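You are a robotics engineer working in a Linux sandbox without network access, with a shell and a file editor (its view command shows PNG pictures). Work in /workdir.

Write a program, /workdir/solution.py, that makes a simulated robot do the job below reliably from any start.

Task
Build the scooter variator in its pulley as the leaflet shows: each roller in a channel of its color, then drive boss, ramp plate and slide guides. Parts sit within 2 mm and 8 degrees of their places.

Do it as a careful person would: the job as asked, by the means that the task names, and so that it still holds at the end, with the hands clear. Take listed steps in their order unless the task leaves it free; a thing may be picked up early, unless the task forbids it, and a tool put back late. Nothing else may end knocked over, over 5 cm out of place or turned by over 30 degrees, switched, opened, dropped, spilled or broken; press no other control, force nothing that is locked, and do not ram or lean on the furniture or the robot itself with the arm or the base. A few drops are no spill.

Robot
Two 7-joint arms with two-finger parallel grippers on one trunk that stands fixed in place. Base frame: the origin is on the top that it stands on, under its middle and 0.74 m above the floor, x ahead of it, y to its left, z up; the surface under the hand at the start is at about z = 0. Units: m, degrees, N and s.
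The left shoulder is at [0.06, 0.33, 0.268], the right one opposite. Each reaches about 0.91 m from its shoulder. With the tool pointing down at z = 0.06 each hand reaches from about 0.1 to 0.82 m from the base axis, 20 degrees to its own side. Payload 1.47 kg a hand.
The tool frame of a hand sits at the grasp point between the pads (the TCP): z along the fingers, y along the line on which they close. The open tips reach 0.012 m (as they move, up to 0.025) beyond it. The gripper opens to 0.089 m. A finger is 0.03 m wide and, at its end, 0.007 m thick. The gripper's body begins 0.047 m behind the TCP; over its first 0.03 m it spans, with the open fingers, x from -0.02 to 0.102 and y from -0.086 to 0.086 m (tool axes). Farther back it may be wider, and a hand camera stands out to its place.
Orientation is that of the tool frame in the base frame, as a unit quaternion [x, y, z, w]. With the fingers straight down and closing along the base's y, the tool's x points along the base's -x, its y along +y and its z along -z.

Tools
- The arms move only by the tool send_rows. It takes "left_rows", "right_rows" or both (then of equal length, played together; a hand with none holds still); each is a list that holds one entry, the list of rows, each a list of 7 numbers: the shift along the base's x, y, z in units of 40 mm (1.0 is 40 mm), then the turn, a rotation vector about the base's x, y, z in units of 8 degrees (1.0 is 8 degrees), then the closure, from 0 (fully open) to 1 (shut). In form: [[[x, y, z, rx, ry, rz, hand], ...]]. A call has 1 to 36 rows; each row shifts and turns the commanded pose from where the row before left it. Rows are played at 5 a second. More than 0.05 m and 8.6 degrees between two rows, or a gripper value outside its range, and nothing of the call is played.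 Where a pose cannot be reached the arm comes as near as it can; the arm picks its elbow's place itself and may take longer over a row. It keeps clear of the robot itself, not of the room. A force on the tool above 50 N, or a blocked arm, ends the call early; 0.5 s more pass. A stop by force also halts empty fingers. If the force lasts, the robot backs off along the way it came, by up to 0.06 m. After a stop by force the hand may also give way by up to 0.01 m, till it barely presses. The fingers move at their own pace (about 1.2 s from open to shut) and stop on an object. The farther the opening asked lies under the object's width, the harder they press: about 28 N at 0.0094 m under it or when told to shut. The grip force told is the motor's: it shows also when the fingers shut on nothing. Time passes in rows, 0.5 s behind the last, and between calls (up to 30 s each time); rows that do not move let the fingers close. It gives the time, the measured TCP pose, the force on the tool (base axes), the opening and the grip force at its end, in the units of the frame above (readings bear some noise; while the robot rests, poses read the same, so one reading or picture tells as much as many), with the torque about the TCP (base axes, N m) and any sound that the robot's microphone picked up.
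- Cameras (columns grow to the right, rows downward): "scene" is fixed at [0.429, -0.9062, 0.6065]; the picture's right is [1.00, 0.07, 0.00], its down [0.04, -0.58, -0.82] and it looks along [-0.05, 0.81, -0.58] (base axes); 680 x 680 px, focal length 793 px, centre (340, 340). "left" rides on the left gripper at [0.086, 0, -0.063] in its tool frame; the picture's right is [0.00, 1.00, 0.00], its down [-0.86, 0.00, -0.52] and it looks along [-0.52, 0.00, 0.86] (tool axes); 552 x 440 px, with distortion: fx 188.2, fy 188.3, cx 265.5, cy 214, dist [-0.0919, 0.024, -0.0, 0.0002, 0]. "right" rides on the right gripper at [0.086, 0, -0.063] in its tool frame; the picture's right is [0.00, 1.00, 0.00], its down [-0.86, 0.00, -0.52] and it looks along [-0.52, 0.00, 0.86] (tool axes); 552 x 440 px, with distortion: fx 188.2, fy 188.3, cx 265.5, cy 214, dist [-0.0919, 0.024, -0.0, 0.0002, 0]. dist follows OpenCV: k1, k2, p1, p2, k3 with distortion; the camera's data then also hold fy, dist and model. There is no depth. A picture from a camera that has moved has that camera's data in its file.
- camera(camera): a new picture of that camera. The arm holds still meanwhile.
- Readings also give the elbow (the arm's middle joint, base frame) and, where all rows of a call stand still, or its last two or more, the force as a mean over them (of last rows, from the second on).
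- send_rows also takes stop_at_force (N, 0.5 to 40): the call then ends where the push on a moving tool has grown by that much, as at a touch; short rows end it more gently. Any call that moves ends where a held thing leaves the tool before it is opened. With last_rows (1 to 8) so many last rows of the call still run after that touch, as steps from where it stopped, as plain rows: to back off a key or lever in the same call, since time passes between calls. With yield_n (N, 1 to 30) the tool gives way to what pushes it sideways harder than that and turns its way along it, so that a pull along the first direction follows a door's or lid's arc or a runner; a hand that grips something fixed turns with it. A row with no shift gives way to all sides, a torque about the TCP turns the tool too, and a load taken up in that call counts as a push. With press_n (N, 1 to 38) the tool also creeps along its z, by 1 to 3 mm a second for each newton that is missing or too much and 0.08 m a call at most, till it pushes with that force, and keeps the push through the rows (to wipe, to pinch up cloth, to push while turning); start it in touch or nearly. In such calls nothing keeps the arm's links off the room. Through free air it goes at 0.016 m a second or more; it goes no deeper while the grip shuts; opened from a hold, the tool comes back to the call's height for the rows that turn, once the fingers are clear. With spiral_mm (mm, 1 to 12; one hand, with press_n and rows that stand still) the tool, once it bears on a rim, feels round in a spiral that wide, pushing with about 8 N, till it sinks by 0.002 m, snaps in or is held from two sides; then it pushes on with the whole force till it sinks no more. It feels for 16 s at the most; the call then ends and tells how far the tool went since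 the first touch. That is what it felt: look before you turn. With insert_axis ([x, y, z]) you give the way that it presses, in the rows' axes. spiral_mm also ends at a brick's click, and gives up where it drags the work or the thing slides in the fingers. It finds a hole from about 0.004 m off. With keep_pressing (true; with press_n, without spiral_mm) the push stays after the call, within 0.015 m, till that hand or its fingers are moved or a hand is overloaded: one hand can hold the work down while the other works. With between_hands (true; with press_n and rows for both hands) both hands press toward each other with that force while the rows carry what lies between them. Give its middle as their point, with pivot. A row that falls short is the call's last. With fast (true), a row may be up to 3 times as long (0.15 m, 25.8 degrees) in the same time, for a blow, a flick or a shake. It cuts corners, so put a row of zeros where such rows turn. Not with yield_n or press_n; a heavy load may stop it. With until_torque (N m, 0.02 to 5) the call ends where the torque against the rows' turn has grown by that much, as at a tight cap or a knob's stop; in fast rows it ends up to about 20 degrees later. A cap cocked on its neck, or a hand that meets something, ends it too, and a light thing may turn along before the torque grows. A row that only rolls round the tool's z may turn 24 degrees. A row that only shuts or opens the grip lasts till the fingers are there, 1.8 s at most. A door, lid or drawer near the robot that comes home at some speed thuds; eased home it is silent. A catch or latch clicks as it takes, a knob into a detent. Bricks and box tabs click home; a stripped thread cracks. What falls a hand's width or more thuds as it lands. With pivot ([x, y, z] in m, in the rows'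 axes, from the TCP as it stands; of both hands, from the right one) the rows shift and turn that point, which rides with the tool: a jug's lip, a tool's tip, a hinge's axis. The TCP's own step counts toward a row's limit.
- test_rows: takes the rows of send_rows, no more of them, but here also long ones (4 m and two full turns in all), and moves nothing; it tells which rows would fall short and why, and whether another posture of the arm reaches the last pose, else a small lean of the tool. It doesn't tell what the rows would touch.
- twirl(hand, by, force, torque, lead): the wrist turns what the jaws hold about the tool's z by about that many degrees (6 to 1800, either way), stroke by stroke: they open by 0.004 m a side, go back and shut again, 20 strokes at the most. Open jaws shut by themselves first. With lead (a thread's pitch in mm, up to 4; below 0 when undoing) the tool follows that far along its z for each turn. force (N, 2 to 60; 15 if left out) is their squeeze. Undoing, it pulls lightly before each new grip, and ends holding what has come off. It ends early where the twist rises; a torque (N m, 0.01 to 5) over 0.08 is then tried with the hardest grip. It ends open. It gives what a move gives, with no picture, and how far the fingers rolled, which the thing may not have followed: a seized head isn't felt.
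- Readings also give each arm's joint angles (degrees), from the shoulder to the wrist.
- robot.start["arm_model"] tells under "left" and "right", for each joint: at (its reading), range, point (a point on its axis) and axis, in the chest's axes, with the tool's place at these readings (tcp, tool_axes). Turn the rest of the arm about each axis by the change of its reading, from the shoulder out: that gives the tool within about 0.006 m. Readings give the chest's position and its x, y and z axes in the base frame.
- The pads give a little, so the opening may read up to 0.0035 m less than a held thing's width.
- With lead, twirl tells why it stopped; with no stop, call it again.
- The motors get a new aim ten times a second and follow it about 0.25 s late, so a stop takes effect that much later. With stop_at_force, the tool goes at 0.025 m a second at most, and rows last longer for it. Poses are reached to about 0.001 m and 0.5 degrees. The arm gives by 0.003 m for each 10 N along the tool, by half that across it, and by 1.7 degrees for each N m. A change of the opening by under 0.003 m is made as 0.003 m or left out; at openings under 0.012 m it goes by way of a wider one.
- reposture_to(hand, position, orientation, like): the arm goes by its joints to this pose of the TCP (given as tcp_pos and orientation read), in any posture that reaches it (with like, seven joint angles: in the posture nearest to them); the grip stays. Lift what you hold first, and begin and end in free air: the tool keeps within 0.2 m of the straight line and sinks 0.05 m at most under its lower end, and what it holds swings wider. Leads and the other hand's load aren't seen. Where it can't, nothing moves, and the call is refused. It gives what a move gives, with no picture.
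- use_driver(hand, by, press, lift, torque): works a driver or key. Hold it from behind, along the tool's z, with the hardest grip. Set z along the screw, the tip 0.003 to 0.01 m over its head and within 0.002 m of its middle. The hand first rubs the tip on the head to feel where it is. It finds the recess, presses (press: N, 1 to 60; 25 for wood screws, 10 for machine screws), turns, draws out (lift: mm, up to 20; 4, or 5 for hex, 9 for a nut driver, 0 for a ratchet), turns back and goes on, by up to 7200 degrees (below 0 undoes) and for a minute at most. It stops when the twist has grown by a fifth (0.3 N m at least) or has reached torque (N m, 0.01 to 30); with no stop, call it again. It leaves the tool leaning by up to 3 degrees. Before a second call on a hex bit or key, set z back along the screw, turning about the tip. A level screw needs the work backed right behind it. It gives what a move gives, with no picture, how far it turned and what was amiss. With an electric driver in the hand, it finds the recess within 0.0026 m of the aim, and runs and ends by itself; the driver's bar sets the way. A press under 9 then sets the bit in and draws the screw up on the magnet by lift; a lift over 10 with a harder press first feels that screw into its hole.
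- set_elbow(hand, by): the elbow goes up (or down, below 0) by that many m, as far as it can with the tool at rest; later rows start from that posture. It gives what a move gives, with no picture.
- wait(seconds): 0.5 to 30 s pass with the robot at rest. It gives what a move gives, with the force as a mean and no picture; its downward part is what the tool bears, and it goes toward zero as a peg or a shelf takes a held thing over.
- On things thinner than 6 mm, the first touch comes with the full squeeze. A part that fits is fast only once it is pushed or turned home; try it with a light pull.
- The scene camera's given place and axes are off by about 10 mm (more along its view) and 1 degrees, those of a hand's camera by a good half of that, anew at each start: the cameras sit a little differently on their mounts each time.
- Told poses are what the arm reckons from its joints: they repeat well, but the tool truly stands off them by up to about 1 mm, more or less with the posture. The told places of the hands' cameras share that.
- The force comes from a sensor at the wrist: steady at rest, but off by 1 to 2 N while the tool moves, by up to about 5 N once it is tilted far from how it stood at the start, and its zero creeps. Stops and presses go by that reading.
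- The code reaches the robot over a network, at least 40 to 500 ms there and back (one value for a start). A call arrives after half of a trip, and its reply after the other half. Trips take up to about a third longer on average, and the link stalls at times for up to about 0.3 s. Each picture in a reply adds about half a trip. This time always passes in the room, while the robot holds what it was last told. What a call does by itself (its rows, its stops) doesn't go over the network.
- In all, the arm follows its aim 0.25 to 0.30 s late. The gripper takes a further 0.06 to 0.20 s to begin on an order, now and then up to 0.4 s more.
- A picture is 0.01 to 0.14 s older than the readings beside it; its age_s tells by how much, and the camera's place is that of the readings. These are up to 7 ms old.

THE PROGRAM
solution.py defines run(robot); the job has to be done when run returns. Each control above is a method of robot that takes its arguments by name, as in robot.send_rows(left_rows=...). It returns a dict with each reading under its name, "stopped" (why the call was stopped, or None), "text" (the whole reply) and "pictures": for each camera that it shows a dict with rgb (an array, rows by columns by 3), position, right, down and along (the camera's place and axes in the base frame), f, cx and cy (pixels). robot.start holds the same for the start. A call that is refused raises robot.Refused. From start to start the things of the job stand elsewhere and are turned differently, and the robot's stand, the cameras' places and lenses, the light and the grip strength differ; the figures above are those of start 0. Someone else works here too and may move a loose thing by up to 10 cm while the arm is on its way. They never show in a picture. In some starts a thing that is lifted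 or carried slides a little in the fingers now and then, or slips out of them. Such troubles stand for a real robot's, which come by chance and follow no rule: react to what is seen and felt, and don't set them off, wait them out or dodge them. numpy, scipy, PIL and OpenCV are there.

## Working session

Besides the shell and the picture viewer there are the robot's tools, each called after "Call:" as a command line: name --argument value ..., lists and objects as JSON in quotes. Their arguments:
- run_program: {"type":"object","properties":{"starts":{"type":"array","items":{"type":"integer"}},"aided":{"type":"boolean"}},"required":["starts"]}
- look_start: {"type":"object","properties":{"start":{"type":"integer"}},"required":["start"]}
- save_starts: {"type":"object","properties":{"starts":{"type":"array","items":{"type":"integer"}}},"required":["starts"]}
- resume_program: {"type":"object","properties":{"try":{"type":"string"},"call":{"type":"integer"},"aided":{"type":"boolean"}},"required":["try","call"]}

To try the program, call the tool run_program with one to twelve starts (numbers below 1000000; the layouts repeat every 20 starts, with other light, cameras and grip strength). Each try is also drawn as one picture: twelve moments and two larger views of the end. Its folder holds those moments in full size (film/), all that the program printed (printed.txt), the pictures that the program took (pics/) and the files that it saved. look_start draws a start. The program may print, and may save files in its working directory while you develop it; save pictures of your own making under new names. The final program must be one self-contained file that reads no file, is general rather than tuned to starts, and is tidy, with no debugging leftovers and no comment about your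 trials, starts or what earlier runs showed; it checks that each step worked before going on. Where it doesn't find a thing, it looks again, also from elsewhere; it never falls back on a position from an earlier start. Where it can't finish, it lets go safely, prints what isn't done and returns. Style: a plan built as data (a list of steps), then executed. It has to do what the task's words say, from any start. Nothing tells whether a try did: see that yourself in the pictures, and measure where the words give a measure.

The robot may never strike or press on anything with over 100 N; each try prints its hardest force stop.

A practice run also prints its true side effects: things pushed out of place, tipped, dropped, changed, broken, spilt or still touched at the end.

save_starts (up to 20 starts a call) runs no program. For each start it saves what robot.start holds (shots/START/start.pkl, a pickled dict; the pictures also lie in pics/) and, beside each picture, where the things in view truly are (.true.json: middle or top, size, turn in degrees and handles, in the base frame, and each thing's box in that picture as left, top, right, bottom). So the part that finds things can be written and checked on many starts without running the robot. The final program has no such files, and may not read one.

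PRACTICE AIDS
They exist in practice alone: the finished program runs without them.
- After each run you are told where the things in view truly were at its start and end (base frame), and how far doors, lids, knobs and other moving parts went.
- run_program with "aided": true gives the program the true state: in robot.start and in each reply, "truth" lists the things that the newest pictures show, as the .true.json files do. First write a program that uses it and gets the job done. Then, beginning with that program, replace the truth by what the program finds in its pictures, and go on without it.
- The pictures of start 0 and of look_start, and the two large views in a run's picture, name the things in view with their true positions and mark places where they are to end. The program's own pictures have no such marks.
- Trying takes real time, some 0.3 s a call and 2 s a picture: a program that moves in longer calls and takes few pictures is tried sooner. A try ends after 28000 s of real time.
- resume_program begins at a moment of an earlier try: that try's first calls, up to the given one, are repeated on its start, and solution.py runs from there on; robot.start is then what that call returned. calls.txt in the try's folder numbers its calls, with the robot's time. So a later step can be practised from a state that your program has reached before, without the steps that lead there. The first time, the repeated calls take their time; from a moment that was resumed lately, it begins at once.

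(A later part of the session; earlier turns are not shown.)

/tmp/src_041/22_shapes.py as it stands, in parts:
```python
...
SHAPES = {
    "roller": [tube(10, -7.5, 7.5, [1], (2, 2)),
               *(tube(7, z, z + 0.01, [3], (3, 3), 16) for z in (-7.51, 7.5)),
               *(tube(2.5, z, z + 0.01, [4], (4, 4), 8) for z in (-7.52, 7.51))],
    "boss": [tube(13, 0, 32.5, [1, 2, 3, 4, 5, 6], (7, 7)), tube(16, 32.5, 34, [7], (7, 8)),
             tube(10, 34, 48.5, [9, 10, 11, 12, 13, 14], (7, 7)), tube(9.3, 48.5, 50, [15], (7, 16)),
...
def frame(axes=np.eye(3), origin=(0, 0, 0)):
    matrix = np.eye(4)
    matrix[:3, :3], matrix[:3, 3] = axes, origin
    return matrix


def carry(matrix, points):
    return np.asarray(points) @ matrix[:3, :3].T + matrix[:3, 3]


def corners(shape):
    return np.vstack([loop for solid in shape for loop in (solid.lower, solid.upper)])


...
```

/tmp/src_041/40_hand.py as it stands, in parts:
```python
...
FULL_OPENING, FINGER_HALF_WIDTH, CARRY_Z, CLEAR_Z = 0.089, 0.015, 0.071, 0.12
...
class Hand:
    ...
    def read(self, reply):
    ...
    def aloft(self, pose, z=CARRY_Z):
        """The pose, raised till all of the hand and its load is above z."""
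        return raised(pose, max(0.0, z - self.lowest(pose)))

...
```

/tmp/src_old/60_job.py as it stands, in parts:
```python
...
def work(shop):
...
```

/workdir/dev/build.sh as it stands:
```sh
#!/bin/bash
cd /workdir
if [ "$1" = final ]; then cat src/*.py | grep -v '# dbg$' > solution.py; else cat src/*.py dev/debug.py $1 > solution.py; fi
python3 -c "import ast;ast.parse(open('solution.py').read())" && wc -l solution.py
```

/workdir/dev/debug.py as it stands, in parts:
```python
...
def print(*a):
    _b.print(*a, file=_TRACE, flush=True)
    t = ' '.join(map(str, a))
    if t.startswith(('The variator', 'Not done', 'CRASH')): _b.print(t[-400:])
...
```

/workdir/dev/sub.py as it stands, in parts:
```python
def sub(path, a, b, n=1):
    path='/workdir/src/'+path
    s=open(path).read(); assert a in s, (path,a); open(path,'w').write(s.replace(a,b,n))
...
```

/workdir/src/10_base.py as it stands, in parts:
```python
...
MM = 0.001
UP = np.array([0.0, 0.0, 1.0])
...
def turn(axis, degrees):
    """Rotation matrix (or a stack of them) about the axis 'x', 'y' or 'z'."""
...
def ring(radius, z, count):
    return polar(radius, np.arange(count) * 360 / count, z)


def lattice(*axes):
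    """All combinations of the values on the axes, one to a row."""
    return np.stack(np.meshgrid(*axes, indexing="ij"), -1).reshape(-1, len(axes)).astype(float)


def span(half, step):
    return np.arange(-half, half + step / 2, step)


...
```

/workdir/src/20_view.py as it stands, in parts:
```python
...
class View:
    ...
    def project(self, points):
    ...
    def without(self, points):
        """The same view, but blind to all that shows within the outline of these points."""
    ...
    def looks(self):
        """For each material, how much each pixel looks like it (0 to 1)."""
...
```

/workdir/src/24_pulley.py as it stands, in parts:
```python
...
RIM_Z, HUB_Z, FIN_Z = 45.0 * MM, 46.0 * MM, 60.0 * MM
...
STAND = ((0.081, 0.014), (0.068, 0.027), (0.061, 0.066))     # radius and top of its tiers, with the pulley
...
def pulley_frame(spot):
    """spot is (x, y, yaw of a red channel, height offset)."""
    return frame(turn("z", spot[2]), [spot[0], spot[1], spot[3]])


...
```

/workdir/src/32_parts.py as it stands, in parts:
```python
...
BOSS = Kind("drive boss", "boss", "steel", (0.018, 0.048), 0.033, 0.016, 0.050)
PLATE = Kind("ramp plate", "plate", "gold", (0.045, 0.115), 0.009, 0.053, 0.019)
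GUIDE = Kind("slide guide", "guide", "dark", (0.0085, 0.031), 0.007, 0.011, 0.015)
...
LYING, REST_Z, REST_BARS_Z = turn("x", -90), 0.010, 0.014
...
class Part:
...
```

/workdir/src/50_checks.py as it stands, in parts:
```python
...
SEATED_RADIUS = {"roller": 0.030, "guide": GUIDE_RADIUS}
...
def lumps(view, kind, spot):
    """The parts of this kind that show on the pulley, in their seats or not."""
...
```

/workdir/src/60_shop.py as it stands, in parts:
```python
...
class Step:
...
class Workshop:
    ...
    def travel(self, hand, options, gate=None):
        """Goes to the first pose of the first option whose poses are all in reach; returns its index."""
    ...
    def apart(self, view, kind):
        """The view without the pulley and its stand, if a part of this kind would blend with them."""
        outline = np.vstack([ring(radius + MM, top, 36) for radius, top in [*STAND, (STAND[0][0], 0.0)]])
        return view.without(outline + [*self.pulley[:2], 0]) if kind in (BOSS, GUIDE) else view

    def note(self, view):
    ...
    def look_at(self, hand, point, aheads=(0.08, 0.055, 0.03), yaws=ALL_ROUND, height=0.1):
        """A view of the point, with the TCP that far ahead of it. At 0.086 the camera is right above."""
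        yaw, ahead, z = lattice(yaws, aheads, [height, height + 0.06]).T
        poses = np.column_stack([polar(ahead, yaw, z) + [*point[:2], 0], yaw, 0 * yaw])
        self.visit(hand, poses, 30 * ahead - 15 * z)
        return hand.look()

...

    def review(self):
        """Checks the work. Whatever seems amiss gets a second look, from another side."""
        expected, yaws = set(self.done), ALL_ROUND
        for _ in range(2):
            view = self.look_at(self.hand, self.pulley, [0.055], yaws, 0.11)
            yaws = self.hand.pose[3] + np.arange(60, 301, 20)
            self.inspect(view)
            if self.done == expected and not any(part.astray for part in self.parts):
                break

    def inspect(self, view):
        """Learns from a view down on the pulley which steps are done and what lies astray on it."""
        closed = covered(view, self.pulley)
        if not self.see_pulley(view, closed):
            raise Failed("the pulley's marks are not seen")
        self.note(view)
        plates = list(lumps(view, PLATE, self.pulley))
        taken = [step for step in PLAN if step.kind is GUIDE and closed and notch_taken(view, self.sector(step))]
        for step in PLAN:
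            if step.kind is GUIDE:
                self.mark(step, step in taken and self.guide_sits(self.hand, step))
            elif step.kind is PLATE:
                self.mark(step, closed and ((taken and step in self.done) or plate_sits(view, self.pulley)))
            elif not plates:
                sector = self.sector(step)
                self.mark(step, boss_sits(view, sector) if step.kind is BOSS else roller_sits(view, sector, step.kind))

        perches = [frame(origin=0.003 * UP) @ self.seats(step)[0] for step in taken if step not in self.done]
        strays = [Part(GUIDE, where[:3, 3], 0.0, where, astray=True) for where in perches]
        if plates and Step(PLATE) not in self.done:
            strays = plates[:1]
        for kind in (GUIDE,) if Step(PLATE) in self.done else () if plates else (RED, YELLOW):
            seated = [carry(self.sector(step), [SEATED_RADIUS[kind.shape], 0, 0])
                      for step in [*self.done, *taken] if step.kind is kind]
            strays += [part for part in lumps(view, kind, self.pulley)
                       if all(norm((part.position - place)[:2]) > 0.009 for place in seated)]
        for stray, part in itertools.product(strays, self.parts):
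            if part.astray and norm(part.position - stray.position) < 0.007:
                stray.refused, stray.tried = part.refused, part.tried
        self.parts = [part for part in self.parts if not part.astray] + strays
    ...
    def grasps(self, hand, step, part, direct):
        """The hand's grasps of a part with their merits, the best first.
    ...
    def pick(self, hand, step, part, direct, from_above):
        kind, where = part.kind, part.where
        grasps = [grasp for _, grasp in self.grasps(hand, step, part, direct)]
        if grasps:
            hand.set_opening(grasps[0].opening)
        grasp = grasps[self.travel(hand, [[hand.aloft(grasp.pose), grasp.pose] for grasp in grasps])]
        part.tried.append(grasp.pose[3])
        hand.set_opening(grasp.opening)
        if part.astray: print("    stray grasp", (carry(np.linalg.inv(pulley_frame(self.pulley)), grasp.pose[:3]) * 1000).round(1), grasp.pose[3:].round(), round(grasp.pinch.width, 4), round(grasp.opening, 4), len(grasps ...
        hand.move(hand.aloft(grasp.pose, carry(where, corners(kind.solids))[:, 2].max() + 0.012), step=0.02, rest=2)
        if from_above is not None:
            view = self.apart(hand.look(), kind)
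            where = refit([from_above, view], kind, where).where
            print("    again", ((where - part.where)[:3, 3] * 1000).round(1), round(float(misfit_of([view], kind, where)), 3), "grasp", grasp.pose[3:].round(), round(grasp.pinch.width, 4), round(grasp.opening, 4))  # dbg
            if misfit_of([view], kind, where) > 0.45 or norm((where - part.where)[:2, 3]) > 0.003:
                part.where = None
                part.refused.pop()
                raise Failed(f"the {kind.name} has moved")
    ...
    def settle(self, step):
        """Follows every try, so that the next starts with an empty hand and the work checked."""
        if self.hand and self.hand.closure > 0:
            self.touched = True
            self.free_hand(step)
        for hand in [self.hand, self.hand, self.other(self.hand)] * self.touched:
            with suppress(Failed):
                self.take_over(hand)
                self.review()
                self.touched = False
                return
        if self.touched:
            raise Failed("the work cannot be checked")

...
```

```bash
cd /workdir; cat src/24_pulley.py; cat dev/debug.py dev/ld.py dev/res.sh dev/ev.py
```

```text
# ---------------------------------------------------------------- the pulley

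RIM_Z, HUB_Z, FIN_Z = 45.0 * MM, 46.0 * MM, 60.0 * MM
CHANNELS = {"red": (0, 120, 240), "yellow": (60, 180, 300)}
STAND = ((0.081, 0.014), (0.068, 0.027), (0.061, 0.066))     # radius and top of its tiers, with the pulley
FINS, GUIDE_RADIUS = (30, 150, 270), 46.0 * MM


@dataclass
class Edges:
    """Points at which a warm colour ends, with the ways out of that colour and along its edge."""
    points: np.ndarray
    outward: np.ndarray
    along: np.ndarray

    @classmethod
    def repeated(cls, rows, angles):
        return cls(*(np.vstack([np.array(vectors, float) @ t.T for t in turn("z", angles)]) for vectors in zip(*rows)))

    def find(self, view, where, reach):
        """Where they show, near their expected places: (whether each does, pixels, normals)."""
        points = carry(where, self.points)
        pixels = view.project(points)
        along, outward = (view.project(carry(where, self.points + 1e-4 * way)) - pixels
                          for way in (self.along, self.outward))
        normals = along[:, ::-1] * [1, -1] / norm(along)[:, None].clip(1e-9)
        normals *= np.sign((normals * outward).sum(1))[:, None]
        offsets = span(reach + 0.75, 0.25)
        line = pixels[:, None] + normals[:, None] * offsets[:, None]
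        warmth = view.colours[..., 0] - view.colours[..., 2]
        profile = map_coordinates(warmth, [line[..., 1], line[..., 0]], order=3, prefilter=False)
        fall, offsets = profile[:, :-4] - profile[:, 4:], offsets[2:-2]
        peak = fall[:, 1:-1].argmax(1) + 1
        before, top, after = (fall[np.arange(len(peak)), peak + k] for k in (-1, 0, 1))
        found = offsets[peak] + 0.125 * (before - after) / np.minimum(before - 2 * top + after, -1e-9)
        shows = (top >= np.maximum(before, after)) & (top > 0.05) & (view.sample(view.clear, points) > 0)
        return shows, pixels + normals * found[:, None], normals


def mark_edges(inner, outer, half_width, count):
    """The edges of a colour mark that runs from one (radius, z) to another."""
    inner, outer = (np.array([r, 0, z]) * MM for r, z in (inner, outer))
    radial, across = (outer - inner) / norm(outer - inner), np.array([0, 1.0, 0])
    for side in (-1, 1):
        for t in np.linspace(0.25, 0.75, count):
            yield inner + t * (outer - inner) + side * half_width * MM * across, side * across, radial
        for t in (-0.55, 0, 0.55):
            yield (outer if side > 0 else inner) + t * half_width * MM * across, side * radial, across


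def plate_edges():
    """The edges of the plate's flat top in and between its notches."""
    radial, across = np.eye(3)[:2]
    for side in (-1, 1):
        for r in np.linspace(41.5, 51, 7):
            yield np.array([r, side * NOTCH_HALF_WIDTH, 9]) * MM, -side * across, radial
        for y in (1, 2.3, 3.6):
            yield np.array([NOTCH_END, side * y, 9]) * MM, radial, across
        for angle in side * np.array([8.5, 12.5]), 60 + side * np.array([2.5, 7.5]):
            yield from zip(polar(52.5, angle, 9) * MM, polar(1, angle), polar(1, angle + 90))


MARKS = Edges.repeated([*mark_edges((56.9, 45.0), (60.0, 45.0), 6.05, 2),
                        *mark_edges((36.3, 28.2), (54.2, 34.5), 5.9, 4)], range(0, 360, 60))
PLATE_EDGES = Edges.repeated(list(plate_edges()), (0, 120, 240))


def pulley_frame(spot):
    """spot is (x, y, yaw of a red channel, height offset)."""
    return frame(turn("z", spot[2]), [spot[0], spot[1], spot[3]])


def hidden_in_pulley(eye, points):
    """Which points the pulley's own rim, hub or walls hide from the eye (in its frame)."""
    ways = (eye - points) / norm(eye - points)[:, None]
    path = points[:, None] + ways[:, None] * np.arange(0.004, 0.04, 0.001)[:, None]
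    radius, z = norm(path[..., :2]), path[..., 2]
    aside = abs(radius * np.sin(np.radians(wrap(bearing(path), 60))))
    walls = (abs(aside - 0.0095) < 0.002) & (z < 0.0345 + 0.13 * radius) & (radius < 0.06)
    return (walls | ((z < HUB_Z) & ((radius < 0.021) | (abs(radius - 0.058) < 0.003)))).any(1)


def fit_pulley(views, spots, mount=None, rim_only=False):
    """Refines the pulley's spot, starting from one guess for each view.

    With a mount, that is refined too and set on the views. Returns (spot, mount, the number
    of edges per view that agree)."""
    spot, calibrating = np.mean(spots, 0), mount is not None
    scale = np.array([MM, MM, 1, MM] + [MM, MM, MM, 1, 1, 1] * calibrating)
    origin = np.r_[spot[:3], 0, np.zeros(6 * calibrating)]
    leeway = np.array([50, 50, 50, 0.01 if calibrating else 1.0] + [10, 10, 10, 2, 2, 2] * calibrating)
    values = (np.r_[spot, mount if calibrating else []] - origin) / scale
    on_rim = MARKS.points[:, 2] > RIM_Z - MM

    def errors(values):
        now = origin + values * scale
        points = carry(pulley_frame(now[:4]), MARKS.points)
        result = []
        for view, (shows, pixels, normals) in zip(views, edges):
            if calibrating:
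                view.set_mount(now[4:])
            result.append(((view.project(points) - pixels) * normals).sum(1)[shows])
        return np.concatenate(result + [0.3 * values / leeway])

    for reach in (2.5, 1.5, 1.25):
        edges = [MARKS.find(view, pulley_frame(guess), reach) for view, guess in zip(views, spots)]
        for view, guess, (shows, _, _) in zip(views, spots, edges):
            eye = carry(np.linalg.inv(pulley_frame(guess)), view.position)
            shows &= on_rim if rim_only else on_rim | ~hidden_in_pulley(eye, MARKS.points)
        values = least_squares(errors, values, loss="soft_l1", f_scale=0.15).x
        agreeing = (abs(errors(values)[:-len(values)]) < 0.5).sum() / len(views)
        now = origin + values * scale
        spots = [now[:4]] * len(views)
    return now[:4], now[4:], agreeing


def fit_plate(view, where):
    """Refines the frame of a level plate by its notches. Returns it and how many edges agree."""
    eye = carry(np.linalg.inv(where), view.position)
    wall_shows = ((eye - PLATE_EDGES.points) * PLATE_EDGES.outward).sum(1) > 0
    edges = replace(PLATE_EDGES, points=PLATE_EDGES.points - 0.0025 * UP * wall_shows[:, None])

    def moved(values):
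        return where @ frame(turn("z", values[2]), [values[0] * MM, values[1] * MM, 0])

    def errors(values):
        misses = ((view.project(carry(moved(values), edges.points)) - pixels) * normals).sum(1)
        return np.r_[misses[shows], values / 30]

    fits = []
    for yaw in (0, -5, 5):
        values = np.array([0.0, 0.0, yaw])
        for reach in (5, 2.5, 1.5):
            shows, pixels, normals = edges.find(view, moved(values), reach)
            values = least_squares(errors, values, loss="soft_l1", f_scale=0.2).x
        fits.append((moved(values), (abs(errors(values)[:-3]) < 0.6).sum()))
    return max(fits, key=lambda fit: fit[1])


def notch_offsets(spot, plate):
    """For each fin, how far the plate's notch lies from its place there: (outward, sideways)."""
    notches = carry(np.linalg.inv(pulley_frame(spot)) @ plate, polar(GUIDE_RADIUS, (0, 120, 240)))
    offsets = {fin: (notches @ turn("z", fin))[:, :2] - [GUIDE_RADIUS, 0] for fin in FINS}
    return {fin: min(three, key=norm) for fin, three in offsets.items()}


def marks_pattern(rim_only=False):
    pattern = []
    for colour, angles in CHANNELS.items():
        turns = [turn("z", angle).T for angle in angles]
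        rim = np.vstack([polar(58.4 * MM, [-3.5, 0, 3.5], RIM_Z) @ t for t in turns])
        floor = np.array([(r, y, 0.0155 + 0.35 * r) for r, y in lattice([0.039, 0.045, 0.051], [-0.004, 0.004])])
        material = "gold" if colour == "yellow" else colour
        pattern.append((rim, material, 1))
        if not rim_only:
            pattern.append((np.vstack([floor @ t for t in turns]), material, 1))
    return pattern


def spot_pulley(views, spots):
    """The pulley's rough place among the spots, by its round look."""
    pattern = [(ring(0.005, 0.04, 5), "dark", 1), (ring(0.045, 0.032, 24), "red", 3),
               (ring(0.045, 0.032, 24), "gold", 1), (ring(0.028, 0.035, 12), "grey", 1),
               (ring(0.05, 0.04, 16), "mat", -1), (ring(0.073, 0.008, 16), "dark", 1),
               (ring(0.11, 0.0, 16), "mat", 1), (ring(0.028, 0.035, 12), "gold", -2)]
    return best_match(views, pattern, spots)


def match_marks(view, centre, reach, yaws, rim_only=False, heights=(0.0,)):
    """The spot near centre at which the colour marks fit the view best, and how well."""
    found = []
    for height in heights:
        pattern = [(points + height * UP, *rest) for points, *rest in marks_pattern(rim_only)]
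        spots = lattice(span(reach, 0.002), span(reach, 0.002), yaws) + [*centre[:2], 0]
        spot, _ = best_match([view], pattern, spots)
        spots = spot + lattice(span(0.002, 0.0005), span(0.002, 0.0005), span(3, 0.75))
        spot, score = best_match([view], pattern, spots)
        found.append((np.r_[spot, height], score / len(pattern)))
    return max(found, key=lambda option: option[1])


# ======== development hooks ========
import pickle, traceback, inspect, base64, time as _time
np.set_printoptions(suppress=True, linewidth=200)
_LOG, _SHOP, _STATES, _CALLS, _LAST = [], [], {}, [0], {}
import builtins as _b
_TRACE = open('trace.txt', 'w')
def print(*a):
    _b.print(*a, file=_TRACE, flush=True)
    t = ' '.join(map(str, a))
    if t.startswith(('The variator', 'Not done', 'CRASH')): _b.print(t[-400:])
class _Robot:
    def __init__(s, r): s._r = r; s.start = r.start; s.Refused = r.Refused
    def __getattr__(s, n):
        f = getattr(s._r, n)
        def g(**k):
            _CALLS[0] += 1; d = f(**k); _LAST['reply'] = d
            if d.get('stopped') and 'as much as was asked' not in d['stopped']: print('    [call %d STOP] %s' % (_CALLS[0], d['stopped'][:200]))
            if 'sound' in d['text'].lower() or 'click' in d['text'].lower(): print('    [sound]', [l for l in d['text'].split('\n') if 'sound' in l.lower() or 'click' in l.lower()])
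            return d
        return g
_read = Hand.read
_ELB = []
def _logged_read(self, reply):
    try: _read(self, reply)
    finally:
        e = np.array(reply[self.side + '_elbow']); m = self.elbow(self.pose)
        _ELB.append((_CALLS[0], self.side, self.pose.copy(), e, m, np.array(reply[self.side + '_joint angles'])))
Hand.read = _logged_read
_look = Hand.look
def _logged_look(self):
    v = _look(self); reply = _LAST['reply']
    tags = [f.function for f in inspect.stack()[1:3]]
    _LOG.append(dict(tag=tags[tags[0] == 'look_at'], side=self.side, pic=v.picture, tool=self.tool, w=self.opening, mount=self.mount.copy(),
                     load=None if self.load is None else (self.load.kind.name, self.load.where.copy()), truth=reply.get('truth'),
                     pulley=None if _SHOP[0].pulley is None else _SHOP[0].pulley.copy(), call=_CALLS[0], done=len(_SHOP[0].done)))
    note = ''
    T = reply.get('truth')
    if T and self.load is not None:
        pts = corners(self.load.kind.solids); mid = carry(self.tool @ self.load.where, (pts.min(0) + pts.max(0)) / 2)
        c = [t for t in T if t['name'] == self.load.kind.name]
        if c:
            t = min(c, key=lambda t: norm(t['centre'] - mid)); e = (t['centre'] - mid) @ self.tool[:3, :3] * 1000
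            note += ' held %s tilt %s%s' % (e.round(1), t.get('tilt'), ' SLID' if norm(e) > 2.2 else '')
    if T and _LOG[-1]['tag'] in ('review',):
        P = [t for t in T if t['name'] == 'variator pulley']
        for t in T:
            if P and t['name'] in ('slide guide', 'ramp plate') and t['centre'][2] > 0.04:
                d = np.subtract(t['centre'], P[0]['centre'])
                note += ' %s r%.1f z%.0f tilt%d yaw%d;' % (t['name'][-5:], norm(d[:2]) * 1e3, t['centre'][2] * 1e3, t['tilt'], wrap(t['yaw'] - P[0]['yaw'] - 30 * (t['name'] == 'slide guide'), 120))
    print('    [pic %d %s]' % (len(_LOG) - 1, _LOG[-1]['tag']) + note)
    return v
Hand.look = _logged_look
_init = Workshop.__init__
def _shop_init(self, robot):
    _SHOP.append(self); _init(self, robot)
Workshop.__init__ = _shop_init
def _reaches(self, poses):
    rows = self.rows(np.array(poses))
    t = self.robot.test_rows(**{f"{self.side}_rows": [rows]})["text"]
    ok = "every row is in reach" in t.lower()
    if not ok: print('    [unreach]', self.side, np.round(poses[-1], 3), len(rows), t[:200])
    return ok
Hand.reaches = _reaches
_attempt = Workshop.attempt
def _saving_attempt(s, step):
    if s.hand is not None:
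        _STATES[_CALLS[0]] = dict(pulley=s.pulley.copy(), done=[PLAN.index(d) for d in s.done], room=dict(s.room.__dict__), bare=np.packbits(s.bare),
            parts=[(KINDS.index(p.kind), p.position, p.doubt, p.where, p.astray) for p in s.parts], hand=s.hands.index(s.hand),
            hands=[(h.mount, h.calibrated, h.closure) for h in s.hands])
    print('    [state at call %d, cpu %.0f]' % (_CALLS[0], _time.process_time()))
    return _attempt(s, step)
Workshop.attempt = _saving_attempt
def _restore(s, blob):
    d = pickle.loads(base64.b64decode(blob))
    s.pulley = d['pulley']; s.done = {PLAN[i] for i in d['done']}; s.room = Room(np.zeros(3)); s.room.__dict__.update(d['room'])
    s.bare = np.unpackbits(d['bare'])[:s.bare.size].reshape(s.bare.shape) > 0
    s.parts = [Part(KINDS[k], *rest) for k, *rest in d['parts']]; s.hand = s.hands[d['hand']]
    for h, (m, c, cl) in zip(s.hands, d['hands']): h.mount, h.calibrated, h.closure = m, c, cl
_run = run
def run(robot):
    try:
        _run(_Robot(robot))
    except Exception:
        print('CRASH', traceback.format_exc())
    finally:
        print('[calls %d]' % _CALLS[0])
        pickle.dump(_ELB, open('elbow.pkl', 'wb')); pickle.dump(_LOG, open('log.pkl', 'wb')); pickle.dump(_STATES, open('states.pkl', 'wb'))
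import glob,pickle,json,sys,time
import numpy as np
np.set_printoptions(suppress=True,linewidth=200)
exec(compile(''.join(open(f).read() for f in sorted(glob.glob('/workdir/src/*.py'))),'solution_src','exec'))
sys.path.insert(0,'/workdir/dev')
from vw import *
def truth(i):
    th={}
    for cam in ('scene','left','right'):
        for t in json.load(open(f'/workdir/shots/{i}/pics/000_{cam}.true.json'))['things']: th.setdefault((t['name'],tuple(t['centre'])),t)
    return list(th.values())
def start(i): return pickle.load(open(f'/workdir/shots/{i}/start.pkl','rb'))
def mk(l): return View(l['pic'],l['mount'],l['tool'],l['w'])
def zoom(v,centre,h,z,gamma=.6):
    c=v.project(np.array(centre)); lo=np.round(c).astype(int)-h
    im=cv2.copyMakeBorder(v.picture['rgb'],200,200,200,200,0)[lo[1]+200:lo[1]+200+2*h,lo[0]+200:lo[0]+200+2*h]
    im=(255*(cv2.resize(im,None,fx=z,fy=z,interpolation=cv2.INTER_CUBIC)/255.)**gamma).astype(np.uint8)
    def line(pts,col=(0,255,255),closed=True):
        cv2.polylines(im,[np.int32(((v.project(np.array(pts))-lo+.5)*z-.5)*16)],closed,col,1,cv2.LINE_AA,4)
    return im,line
def outline(v,shape,where,h=25,z=8,gamma=.55,draw=True):
    im,line=zoom(v,carry(where,corners(shape)).mean(0),h,z,gamma)
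    if draw:
        for s in shape: line(carry(where,s.upper)); line(carry(where,s.lower),(255,0,255))
    return im
#!/bin/bash
# res.sh RUN.START CALL [extra.py]
cd /workdir
python3 - "$@" <<'P' > /tmp/res.py
import sys,pickle,glob,base64
sys.path.insert(0,'/workdir/dev')
from vw import load
call=int(sys.argv[2])
d=load(sys.argv[1],'states.pkl')[call]
print('_BLOB=%r'%base64.b64encode(pickle.dumps(d)))
print('def _look_round(s):\n    _CALLS[0]=%d\n    _restore(s,_BLOB)\n    s.touched=True; s.settle(PLAN[0])\nWorkshop.look_round=_look_round'%call)
if len(sys.argv)>3: print(open(sys.argv[3]).read())
P
dev/build.sh /tmp/res.py
"""ev.py RUN [verbose]: events of each start of a run"""
import os,sys,glob,re
for run in sys.argv[1].split(','):
  for d in sorted(glob.glob(f'/workdir/runs/{int(run):03d}_*'),key=lambda s:int(s.split('start')[-1])):
    print('==',d.split('/')[-1]); last=''
    for l in open(d+'/trace.txt' if os.path.exists(d+'/trace.txt') else d+'/printed.txt'):
        l=l.rstrip()
        if '[state at' in l: last=re.search(r'call (\d+)',l).group(1)
        if (not l.startswith(' ') and (':' in l or 'built' in l or '[calls' in l)) or any(k in l for k in ('STOP','astray','SLID','?','CRASH','Error','set down','slide True')):
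            print(' ',last,l.strip()[:170])
```

```bash
cd /workdir; cat dev/sub.py; python3 dev/ev.py 42 | head -120
```

```text
def sub(path, a, b, n=1):
    path='/workdir/src/'+path
    s=open(path).read(); assert a in s, (path,a); open(path,'w').write(s.replace(a,b,n))
def between(path, a, b, new):
    path='/workdir/src/'+path
    s=open(path).read(); i=s.index(a); j=s.index(b,i) if b else len(s); open(path,'w').write(s[:i]+new+s[j:])
== 042_start21
  231 drive boss: the drive boss has moved
  261 set down [  0.278   0.466   0.053 150.    -24.   ] [0.9 0.2 0.2]
  289 TEST DROP? drive boss [ 1. 21.] 21.0
  289 LANDED? r 22 a 58 z 71 tilt 1 yaw -71
  289 drive boss: test drop
  289 roller? [0.33 0.52 0.  ]
  289 boss? 0.041237112 0.36597937
  327 red roller at 120 degrees: no red roller is in reach
  429 red roller at 120 degrees: no red roller is in reach
  509 red roller at 120 degrees: no red roller is in reach
  594 red roller at 120 degrees: no red roller is in reach
  674 red roller at 120 degrees: no red roller is in reach
  674 Giving up: the red roller at 120 degrees has failed 6 times
  674 Not done: red roller at 120 degrees, yellow roller at 60 degrees, drive boss, ramp plate, slide guide at 30 degrees, slide guide at 150 degrees, slide guide at 270 degree
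  674 [calls 760]
== 042_start22
  209 [call 242 STOP] stopped in row 8 (left hand): the held thing left the tool; the commanded pose is now the measured one
  209 yellow roller at 180 degrees: the yellow roller slipped out of the fingers
  252 set down [  0.348   0.34    0.027 120.     54.   ] [-0.1 -0.2  0.3]
  278 set down [  0.379   0.311   0.027 120.     54.   ] [-0.3  0.2  0.1]
  370 TEST DROP? drive boss [-12. -50.] 52.0
  370 LANDED? r 33 a -150 z 56 tilt 53 yaw 66
  370 drive boss: test drop
  370 roller? [0.33 0.27 0.  ]
  370 roller? [0.33 0.25 0.  ]
  370 roller? [0.35 0.5  0.  ]
  370 boss? 0.12385321 0.6697247
  406 red roller at 240 degrees: no red roller is in reach
  491 red roller at 240 degrees: no red roller is in reach
  570 red roller at 240 degrees: no red roller is in reach
  655 red roller at 240 degrees: no red roller is in reach
  736 red roller at 240 degrees: no red roller is in reach
  736 Giving up: the red roller at 240 degrees has failed 6 times
  736 Not done: red roller at 240 degrees, yellow roller at 180 degrees, ramp plate, slide guide at 30 degrees, slide guide at 150 degrees, slide guide at 270 degrees
  736 [calls 821]
== 042_start23
  235 set down [  0.175  -0.018   0.054  60.    -24.   ] [ 0.   0.1 -0.1]
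  263 TEST DROP? drive boss [-12. -25.] 28.0
  263 LANDED? r 168 a -168 z 15 tilt 84 yaw -38
  263 drive boss: test drop
  296 set down [ 0.21  -0.083  0.04  90.    54.   ] [0.9 0.1 1.2]
  359 TEST DROP? ramp plate [  9. -42.] 43.0
  359 LANDED? r 92 a -121 z 35 tilt 28 yaw 2
  359 ramp plate: test drop
  359 astray ramp plate [-37.7 -47.8  56. ]
  359 astray ramp plate [-31.5 -62.5  56. ]
  396 set down [ 0.216 -0.067  0.038 30.    42.   ] [-0.4 -0.4 -2.1]
  396 boss? 0.114754096 0.86885244
  549 The variator is built.
  549 [calls 608]
== 042_start27
  127 [call 146 STOP] stopped in row 21 (left hand): the held thing left the tool; the commanded pose is now the measured one
  127 yellow roller at 60 degrees: the yellow roller slipped out of the fingers
  155 yellow roller at 60 degrees: the yellow roller has moved
  274 TEST DROP? drive boss [ -9. -12.] 15.0
  274 LANDED? r 15 a 131 z 71 tilt 0 yaw -75
  274 drive boss: test drop
  274 roller? [0.33 1.   0.  ]
  315 red roller at 120 degrees: no red roller is in reach
  417 red roller at 120 degrees: no red roller is in reach
  496 red roller at 120 degrees: no red roller is in reach
  579 red roller at 120 degrees: no red roller is in reach
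  658 red roller at 120 degrees: no red roller is in reach
  658 Giving up: the red roller at 120 degrees has failed 6 times
  658 Not done: red roller at 120 degrees, yellow roller at 60 degrees, drive boss, ramp plate, slide guide at 30 degrees, slide guide at 150 degrees, slide guide at 270 degree
  658 [calls 742]
== 042_start28
  4 [call 47 STOP] stopped in row 7 (left hand): the held thing left the tool; the commanded pose is now the measured one
  4 red roller at 0 degrees: the red roller slipped out of the fingers
  119 [call 140 STOP] stopped in row 12 (left hand): the held thing left the tool; the commanded pose is now the measured one
  119 red roller at 240 degrees: the red roller slipped out of the fingers
  210 [call 230 STOP] stopped in row 13 (left hand): the held thing left the tool; the commanded pose is now the measured one
  210 yellow roller at 180 degrees: the yellow roller slipped out of the fingers
  300 TEST DROP? drive boss [-15. -20.] 25.0
  300 LANDED? r 22 a 129 z 71 tilt 1 yaw 71
  300 drive boss: test drop
  300 roller? [0.33 0.49 0.  ]
  300 roller? [0.67 0.96 0.  ]
  300 boss? 0.029850746 0.3619403
  300 roller? [0.67 0.97 0.  ]
  369 red roller at 120 degrees: no red roller is in reach
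  462 red roller at 120 degrees: no red roller is in reach
  532 red roller at 120 degrees: no red roller is in reach
  605 red roller at 120 degrees: no red roller is in reach
  676 red roller at 120 degrees: no red roller is in reach
  676 Giving up: the red roller at 120 degrees has failed 6 times
  676 Not done: red roller at 120 degrees, drive boss, ramp plate, slide guide at 30 degrees, slide guide at 150 degrees, slide guide at 270 degrees
  676 [calls 751]
== 042_start29
  214 TEST DROP? drive boss [19. -2.] 19.0
  214 LANDED? r 18 a -113 z 72 tilt 1 yaw 113
  214 drive boss: test drop
  251 red roller at 240 degrees: no red roller is in reach
  343 red roller at 240 degrees: no red roller is in reach
  417 red roller at 240 degrees: no red roller is in reach
  497 red roller at 240 degrees: no red roller is in reach
  572 red roller at 240 degrees: no red roller is in reach
  572 Giving up: the red roller at 240 degrees has failed 6 times
  572 Not done: red roller at 240 degrees, yellow roller at 300 degrees, drive boss, ramp plate, slide guide at 30 degrees, slide guide at 150 degrees, slide guide at 270 degre
  572 [calls 652]
== 042_start32
  232 TEST DROP? drive boss [-2.  1.] 2.0
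  232 LANDED? r 13 a -55 z 59 tilt 64 yaw -139
  232 drive boss: test drop
  232 roller? [0.33 0.78 0.  ]
  232 roller? [0.33 0.92 0.  ]
  232 roller? [0.35 0.98 0.  ]
  232 roller? [0.67 1.   0.  ]
  296 yellow roller at 300 degrees: the yellow roller is not where it was seen
  300 yellow roller at 300 degrees: no yellow roller is in reach
  383 yellow roller at 300 degrees: no yellow roller is in reach
  473 yellow roller at 300 degrees: no yellow roller is in reach
  552 yellow roller at 300 degrees: no yellow roller is in reach
  552 Giving up: the yellow roller at 300 degrees has failed 6 times
  552 Not done: yellow roller at 300 degrees, drive boss, ramp plate, slide guide at 30 degrees, slide guide at 150 degrees, slide guide at 270 degrees
  552 [calls 643]
== 042_start33
  252 TEST DROP? drive boss [3. 1.] 3.0
  252 LANDED? r 13 a 103 z 59 tilt 67 yaw -108
```

```bash
cd /workdir; cp -r src /tmp/src_042; cat >> src/50_checks.py <<'E'
def hidden_colours(view, spot):
    """An image that is 1 where the mat, a mark or a roller should show and does not, and -1 where one shows."""
    roller = 0.9 * corners(SHAPES["roller"][:1]) @ LYING.T + [SEATED_RADIUS["roller"], 0, 0.036]
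    patches = [roller[roller[:, 2] > 0.038], lattice([0.0575, 0.0595], [-0.0055, 0.0055], [RIM_Z]),
               lattice([0.044, 0.051], [-0.004, 0.004], [0.032])]
    due = np.uint8(view.without(stand_outline(spot, RIM_Z)).clear)
    for patch, axes in itertools.product(patches, turn("z", range(0, 360, 60))):
        cv2.fillConvexPoly(due, cv2.convexHull(np.int32(view.project(carry(pulley_frame(spot), patch @ axes.T)))), 1)
    shows = np.clip(sum(view.looks[material] for material in ("red", "gold", "ground")), 0, 1)
    return np.float32(view.clear * (due * (1 - shows) - shows))


def boss_on_pulley(views, spot):
    """The frame of a boss that stands or lies on the filled pulley, found by what it hides; else None."""
    hull = np.vstack([ring(radius, z, 12) for radius, z in ((0.0125, -0.025), (0.0145, 0.008), (0.0095, 0.025))])
    images = [cv2.resize(hidden_colours(view, spot), None, fx=0.5, fy=0.5, interpolation=cv2.INTER_AREA) for view in views]

    def axes(poses):
        return turn("z", poses[..., 3]) @ turn("x", poses[..., 4])

    def evidence(poses):
        points = (poses[:, None, :3] + hull @ np.swapaxes(axes(poses), -1, -2)).clip([-1, -1, RIM_Z])
        return sum(np.array([image[cv2.fillConvexPoly(np.zeros(image.shape, np.uint8), cv2.convexHull(pixels), 1) > 0].sum()
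                             for pixels in np.int32(view.project(points) / 2)]) for view, image in zip(views, images))

    xs, ys = (middle + span(0.04, 0.008) for middle in spot[:2])
    poses = np.vstack([[*spot[:2], 0.041, 0, 0], lattice(xs, ys, [0.071], [0], [0, 180]),
                       lattice(xs, ys, [0.058], range(0, 360, 30), [60, 85])])
    for step in (0.004, 0.002, 0.002, 0.001, 0):
        scores = evidence(poses)
        best = poses[scores.argmax()]
        poses = best + step * lattice(*[(-1, 0, 1)] * 5) * [1, 1, 0.5, 3000, 3000]
    print("    boss on pulley?", (carry(np.linalg.inv(pulley_frame(spot)), best[:3]) * 1000).round(1), best[3:].round(), round(scores.max() / len(views)))  # dbg
    return frame(axes(best), best[:3]) @ frame(origin=-0.025 * UP) if scores.max() > 0 and best[2] > 0.048 else None


E
python3 - <<'E'
exec(open('/workdir/dev/sub.py').read())
sub('24_pulley.py','''def hidden_in_pulley(''','''def stand_outline(spot, top):
    """Points round the stand with the pulley in it, up to that height."""
    tiers = [(STAND[0][0], 0.0), *STAND]
    return np.vstack([ring(radius + MM, min(z, top), 36) for radius, z in tiers]) + [*spot[:2], 0]


def hidden_in_pulley(''')
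sub('60_shop.py','''        outline = np.vstack([ring(radius + MM, top, 36) for radius, top in [*STAND, (STAND[0][0], 0.0)]])
        return view.without(outline + [*self.pulley[:2], 0]) if kind in (BOSS, GUIDE) else view
''','''        return view.without(stand_outline(self.pulley, np.inf)) if kind in (BOSS, GUIDE) else view
''')
sub('60_shop.py','''    def review(self):
        """Checks the work. Whatever seems amiss gets a second look, from another side."""''','''    def stray_boss(self):
        """The boss, if views from all round show it on top of the pulley."""
        views = []
        for yaw in range(0, 360, 60):
            with suppress(NoWay):
                views.append(self.look_at(self.hand, self.pulley, [0.0, -0.02], yaw + span(20, 20), 0.12))
        where = boss_on_pulley(views, self.pulley) if views else None
        return [] if where is None else [Part(BOSS, carry(where, 0.025 * UP), 0.0, where, astray=True)]

    def review(self, last):
        """Checks the work after a try at a step. Whatever seems amiss gets a second look, from another side."""''')
sub('60_shop.py','self.inspect(view)','self.inspect(view, last)')
sub('60_shop.py','def inspect(self, view):','def inspect(self, view, last):')
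sub('60_shop.py','''        plates = list(lumps(view, PLATE, self.pulley))
''','''        boss_missing = last.kind is BOSS and last not in self.done
        covers = self.stray_boss() if boss_missing else list(lumps(view, PLATE, self.pulley))
''')
sub('60_shop.py','elif not plates:','elif not covers:')
sub('60_shop.py','''        if plates and Step(PLATE) not in self.done:
            strays = plates[:1]''','''        if covers and Step(PLATE) not in self.done:
            strays = covers[:1]''')
sub('60_shop.py','else () if plates else','else () if covers else')
sub('60_shop.py','self.review()','self.review(step)')
sub('60_shop.py','''        grasp = grasps[self.travel(hand, [[hand.aloft(grasp.pose), grasp.pose] for grasp in grasps])]
''','''        over = carry(where, corners(kind.solids))[:, 2].max() + 0.012
        grasp = grasps[self.travel(hand, [[hand.aloft(grasp.pose, max(over, CARRY_Z)), grasp.pose] for grasp in grasps])]
''')
sub('60_shop.py','hand.aloft(grasp.pose, carry(where, corners(kind.solids))[:, 2].max() + 0.012)','hand.aloft(grasp.pose, over)')
E
grep -n "state at" runs/042_start32/trace.txt | sed -n 7,10p; grep -n "call\|TEST" runs/042_start32/calls.txt | head -0; sed -n 225,275p runs/042_start32/calls.txt
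```

```text
120:    [state at call 232, cpu 39]
152:    [state at call 296, cpu 49]
157:    [state at call 300, cpu 49]
174:    [state at call 383, cpu 50]
225 370.5 s send_rows
226 371.9 s send_rows
227 373.5 s send_rows
228 375.1 s send_rows
229 377.1 s send_rows
230 377.3 s test_rows
231 379.6 s send_rows
232 379.8 s camera
233 380.8 s test_rows
234 383.6 s send_rows
235 386.4 s send_rows
236 387.8 s reposture_to
237 390.4 s send_rows
238 391.8 s reposture_to
239 394.4 s send_rows
240 395.8 s reposture_to
241 396.1 s test_rows
242 399.1 s send_rows
243 402.1 s send_rows
244 403.6 s reposture_to
245 406.6 s send_rows
246 407.9 s reposture_to
247 410.9 s send_rows
248 412.4 s reposture_to
249 412.7 s camera
250 413.9 s test_rows
251 417.0 s send_rows
252 417.2 s camera
253 417.7 s test_rows
254 420.7 s send_rows
255 421.0 s camera
256 421.6 s test_rows
257 424.6 s send_rows
258 424.9 s camera
259 425.4 s test_rows
260 428.4 s send_rows
261 428.6 s camera
262 429.6 s test_rows
263 432.0 s send_rows
264 434.4 s send_rows
265 434.6 s camera
266 435.0 s test_rows
267 437.4 s send_rows
268 437.6 s camera
269 446.3 s send_rows
270 446.5 s test_rows
271 448.7 s send_rows
272 449.7 s send_rows
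273 451.2 s send_rows
274 451.6 s camera
275 453.3 s send_rows
```

```bash
cd /workdir; cat dev/x_drop2.py > /tmp/x.py; echo '_ODDS=dict(plate=1,boss=1)' >> /tmp/x.py; dev/build.sh /tmp/x.py
```

```text
2117 solution.py
```

Call:
run_program --starts '[32,33,22,29,21,27]' --aided true

```text
start 32: the program ran to its end; ended at 1042 s after 664 calls; force stops 0; side effects: none; picture: runs/043_start32/film.png
truly, at the start (base frame, m): red roller middle [0.326, 0.402, 0.02], turned -104.0 degrees; yellow roller middle [0.314, 0.351, 0.02], turned -104.0 degrees; red roller middle [0.302, 0.301, 0.02], turned -104.0 degrees; yellow roller middle [0.379, 0.389, 0.02], turned -104.0 degrees; red roller middle [0.367, 0.339, 0.02], turned -104.0 degrees; yellow roller middle [0.354, 0.288, 0.02], turned -104.0 degrees; drive boss middle [0.133, 0.14, 0.025], turned -92.0 degrees; ramp plate middle [0.334, -0.219, 0.01], turned 81.0 degrees; slide guide middle [0.22, -0.129, 0.008], turned 152.0 degrees; slide guide middle [0.393, 0.006, 0.008], turned 150.0 degrees; slide guide middle [0.352, -0.12, 0.008], turned 85.0 degrees; leaflet middle [0.592, 0.076, 0.133], turned -83.0 degrees; variator pulley middle [0.255, 0.1, 0.035], turned -90.0 degrees; roller rest middle [0.34, 0.344, 0.007], turned -104.0 degrees
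truly, at the end (base frame, m): red roller middle [0.255, 0.071, 0.036], turned 91.0 degrees; yellow roller middle [0.23, 0.085, 0.036], turned -149.0 degrees; red roller middle [0.28, 0.115, 0.036], turned -149.0 degrees; yellow roller middle [0.254, 0.129, 0.036], turned -89.0 degrees; red roller middle [0.23, 0.114, 0.036], turned 151.0 degrees; yellow roller middle [0.281, 0.086, 0.036], turned 151.0 degrees; drive boss middle [0.255, 0.1, 0.041], turned -79.0 degrees; ramp plate middle [0.255, 0.1, 0.055], turned 151.0 degrees; slide guide middle [0.209, 0.099, 0.056], turned -179.0 degrees; slide guide middle [0.279, 0.06, 0.056], turned -59.0 degrees; slide guide middle [0.277, 0.14, 0.056], turned 62.0 degrees; variator pulley middle [0.255, 0.1, 0.035], turned -89.0 degrees; leaflet middle [0.592, 0.076, 0.133], turned -83.0 degrees; roller rest middle [0.34, 0.345, 0.007], turned -104.0 degrees
The variator is built.

start 33: the program ran to its end; ended at 1265 s after 824 calls; force stops 0; side effects: none; picture: runs/043_start33/film.png
truly, at the start (base frame, m): red roller middle [0.072, -0.144, 0.02], turned -53.0 degrees; yellow roller middle [0.104, -0.185, 0.02], turned -53.0 degrees; red roller middle [0.135, -0.227, 0.02], turned -53.0 degrees; yellow roller middle [0.115, -0.111, 0.02], turned -53.0 degrees; red roller middle [0.147, -0.152, 0.02], turned -53.0 degrees; yellow roller middle [0.178, -0.194, 0.02], turned -53.0 degrees; drive boss middle [0.526, -0.246, 0.025], turned -26.0 degrees; ramp plate middle [0.522, -0.407, 0.01], turned -7.0 degrees; slide guide middle [0.489, -0.522, 0.008], turned -81.0 degrees; slide guide middle [0.274, -0.449, 0.008], turned 172.0 degrees; slide guide middle [0.328, -0.574,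 0.008], turned -160.0 degrees; leaflet middle [0.614, -0.107, 0.133], turned -50.0 degrees; variator pulley middle [0.357, -0.279, 0.035], turned -45.0 degrees
truly, at the end (base frame, m): red roller middle [0.329, -0.286, 0.036], turned 15.0 degrees; yellow roller middle [0.385, -0.271, 0.036], turned 15.0 degrees; red roller middle [0.378, -0.299, 0.036], turned -45.0 degrees; yellow roller middle [0.337, -0.258, 0.036], turned -45.0 degrees; red roller middle [0.365, -0.251, 0.036], turned -105.0 degrees; yellow roller middle [0.35, -0.307, 0.036], turned -105.0 degrees; drive boss middle [0.357, -0.278, 0.041], turned -83.0 degrees; ramp plate middle [0.357, -0.278, 0.055], turned -46.0 degrees; slide guide middle [0.324, -0.311, 0.056], turned -135.0 degrees; slide guide middle [0.401, -0.291, 0.056], turned -16.0 degrees; slide guide middle [0.346, -0.234, 0.056], turned 105.0 degrees; variator pulley middle [0.357, -0.279, 0.035], turned -45.0 degrees; leaflet middle [0.614, -0.107, 0.133], turned -50.0 degrees; roller rest middle [0.125, -0.169, 0.007], turned -53.0 degrees
The variator is built.

start 22: the program ran to its end; ended at 1108 s after 734 calls; force stops 0; side effects: none; picture: runs/043_start22/film.png
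truly, at the start (base frame, m): red roller middle [0.21, 0.414, 0.02], turned -79.0 degrees; yellow roller middle [0.22, 0.363, 0.02], turned -79.0 degrees; red roller middle [0.23, 0.312, 0.02], turned -79.0 degrees; yellow roller middle [0.263, 0.424, 0.02], turned -79.0 degrees; red roller middle [0.273, 0.373, 0.02], turned -79.0 degrees; yellow roller middle [0.283, 0.322, 0.02], turned -79.0 degrees; drive boss middle [0.23, -0.156, 0.025], turned 84.0 degrees; ramp plate middle [0.312, -0.039, 0.01], turned 153.0 degrees; slide guide middle [0.179, 0.133, 0.008], turned 66.0 degrees; slide guide middle [0.199, 0.043, 0.008], turned -18.0 degrees; slide guide middle [0.278, -0.251, 0.008], turned 161.0 degrees; variator pulley middle [0.305, 0.15, 0.035], turned -90.0 degrees; leaflet middle [0.596, 0.228, 0.133], turned -75.0 degrees
truly, at the end (base frame, m): drive boss middle [0.306, 0.15, 0.041], turned -15.0 degrees; ramp plate middle [0.306, 0.15, 0.055], turned 150.0 degrees; slide guide middle [0.259, 0.15, 0.056], turned -180.0 degrees; slide guide middle [0.328, 0.19, 0.056], turned 60.0 degrees; slide guide middle [0.328, 0.111, 0.056], turned -61.0 degrees; variator pulley middle [0.305, 0.15, 0.035], turned -90.0 degrees; leaflet middle [0.596, 0.228, 0.133], turned -75.0 degrees; roller rest middle [0.247, 0.367, 0.007], turned -79.0 degrees
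The variator is built.

start 29: the program ran to its end; ended at 1053 s after 805 calls; force stops 0; side effects: none; picture: runs/043_start29/film.png
truly, at the start (base frame, m): red roller middle [0.429, 0.445, 0.02], turned -126.0 degrees; yellow roller middle [0.398, 0.403, 0.02], turned -126.0 degrees; red roller middle [0.368, 0.361, 0.02], turned -126.0 degrees; yellow roller middle [0.472, 0.413, 0.02], turned -126.0 degrees; red roller middle [0.442, 0.371, 0.02], turned -126.0 degrees; yellow roller middle [0.411, 0.329, 0.02], turned -126.0 degrees; drive boss middle [0.56, 0.19, 0.025], turned -136.0 degrees; ramp plate middle [0.202, 0.057, 0.01], turned 17.0 degrees; slide guide middle [0.474, 0.138, 0.008], turned 32.0 degrees; slide guide middle [0.065, 0.119, 0.008], turned 97.0 degrees; slide guide middle [0.321, -0.002, 0.008], turned -58.0 degrees; roller rest middle [0.42, 0.386, 0.007], turned -126.0 degrees; leaflet middle [0.636, 0.021, 0.133], turned -146.0 degrees; variator pulley middle [0.357, 0.209, 0.035], turned -135.0 degrees
truly, at the end (base frame, m): drive boss middle [0.356, 0.208, 0.041], turned 176.0 degrees; ramp plate middle [0.356, 0.209, 0.055], turned 103.0 degrees; slide guide middle [0.402, 0.219, 0.056], turned 13.0 degrees; slide guide middle [0.343, 0.164, 0.056], turned -108.0 degrees; slide guide middle [0.325, 0.242, 0.056], turned 132.0 degrees; variator pulley middle [0.356, 0.208, 0.035], turned -137.0 degrees; roller rest middle [0.42, 0.386, 0.007], turned -126.0 degrees; leaflet middle [0.636, 0.021, 0.133], turned -146.0 degrees
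The variator is built.

start 21: the program ran to its end; ended at 944 s after 674 calls; force stops 0; side effects: none; picture: runs/043_start21/film.png
truly, at the start (base frame, m): red roller middle [0.284, 0.388, 0.02], turned -81.0 degrees; yellow roller middle [0.293, 0.336, 0.02], turned -81.0 degrees; red roller middle [0.301, 0.285, 0.02], turned -81.0 degrees; yellow roller middle [0.337, 0.396, 0.02], turned -81.0 degrees; red roller middle [0.346, 0.345, 0.02], turned -81.0 degrees; yellow roller middle [0.354, 0.294, 0.02], turned -81.0 degrees; drive boss middle [0.194, 0.342, 0.025], turned 83.0 degrees; ramp plate middle [0.201, -0.089, 0.01], turned -13.0 degrees; slide guide middle [0.332, -0.052, 0.008], turned -63.0 degrees; slide guide middle [0.109, 0.11, 0.008], turned -12.0 degrees; slide guide middle [0.311, -0.246, 0.008], turned 101.0 degrees; leaflet middle [0.578, 0.161, 0.133], turned -101.0 degrees; variator pulley middle [0.255, 0.15, 0.035], turned -90.0 degrees; roller rest middle [0.319, 0.34, 0.007], turned -81.0 degrees
truly, at the end (base frame, m): red roller middle [0.256, 0.122, 0.036], turned -87.0 degrees; yellow roller middle [0.28, 0.137, 0.036], turned 153.0 degrees; red roller middle [0.279, 0.166, 0.036], turned -147.0 degrees; yellow roller middle [0.253, 0.179, 0.036], turned -87.0 degrees; red roller middle [0.229, 0.164, 0.036], turned 153.0 degrees; yellow roller middle [0.23, 0.135, 0.036], turned -147.0 degrees; drive boss middle [0.254, 0.15, 0.041], turned 18.0 degrees; ramp plate middle [0.254, 0.15, 0.055], turned 153.0 degrees; slide guide middle [0.276, 0.191, 0.056], turned 62.0 degrees; slide guide middle [0.28, 0.111, 0.056], turned -57.0 degrees; slide guide middle [0.208, 0.149, 0.056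], turned -178.0 degrees; variator pulley middle [0.255, 0.15, 0.035], turned -87.0 degrees; roller rest middle [0.325, 0.343, 0.007], turned -80.0 degrees; leaflet middle [0.578, 0.161, 0.133], turned -101.0 degrees
The variator is built.

start 27: the program ran to its end; ended at 1248 s after 767 calls; force stops 0; side effects: none; picture: runs/043_start27/film.png
truly, at the start (base frame, m): red roller middle [0.46, 0.454, 0.02], turned -103.0 degrees; yellow roller middle [0.448, 0.403, 0.02], turned -103.0 degrees; red roller middle [0.436, 0.353, 0.02], turned -103.0 degrees; yellow roller middle [0.512, 0.441, 0.02], turned -103.0 degrees; red roller middle [0.5, 0.391, 0.02], turned -103.0 degrees; yellow roller middle [0.488, 0.34, 0.02], turned -103.0 degrees; drive boss middle [0.115, -0.122, 0.025], turned -38.0 degrees; ramp plate middle [0.29, 0.049, 0.01], turned 109.0 degrees; slide guide middle [0.169, -0.053, 0.008], turned 8.0 degrees; slide guide middle [0.165, 0.142, 0.008], turned 131.0 degrees; slide guide middle [0.164, 0.19, 0.008], turned -104.0 degrees; leaflet middle [0.491, -0.054, 0.133], turned -133.0 degrees; variator pulley middle [0.357, 0.209, 0.035], turned -135.0 degrees; roller rest middle [0.474, 0.396, 0.007], turned -103.0 degrees
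truly, at the end (base frame, m): red roller middle [0.385, 0.202, 0.036], turned 166.0 degrees; yellow roller middle [0.329, 0.215, 0.036], turned 166.0 degrees; red roller middle [0.349, 0.236, 0.036], turned -74.0 degrees; yellow roller middle [0.365, 0.181, 0.036], turned 107.0 degrees; red roller middle [0.338, 0.187, 0.036], turned -134.0 degrees; yellow roller middle [0.377, 0.23, 0.036], turned -134.0 degrees; drive boss middle [0.285, 0.149, 0.015], turned -120.0 degrees; ramp plate middle [0.29, 0.049, 0.01], turned 109.0 degrees; slide guide middle [0.169, -0.053, 0.008], turned 8.0 degrees; slide guide middle [0.165, 0.142, 0.008], turned 131.0 degrees; slide guide middle [0.164, 0.19, 0.008], turned -104.0 degrees; variator pulley middle [0.357, 0.209, 0.035], turned -134.0 degrees; leaflet middle [0.491, -0.054, 0.133], turned -133.0 degrees; roller rest middle [0.474, 0.396, 0.007], turned -103.0 degrees
Not done: drive boss, ramp plate, slide guide at 30 degrees, slide guide at 150 degrees, slide guide at 270 degrees
```

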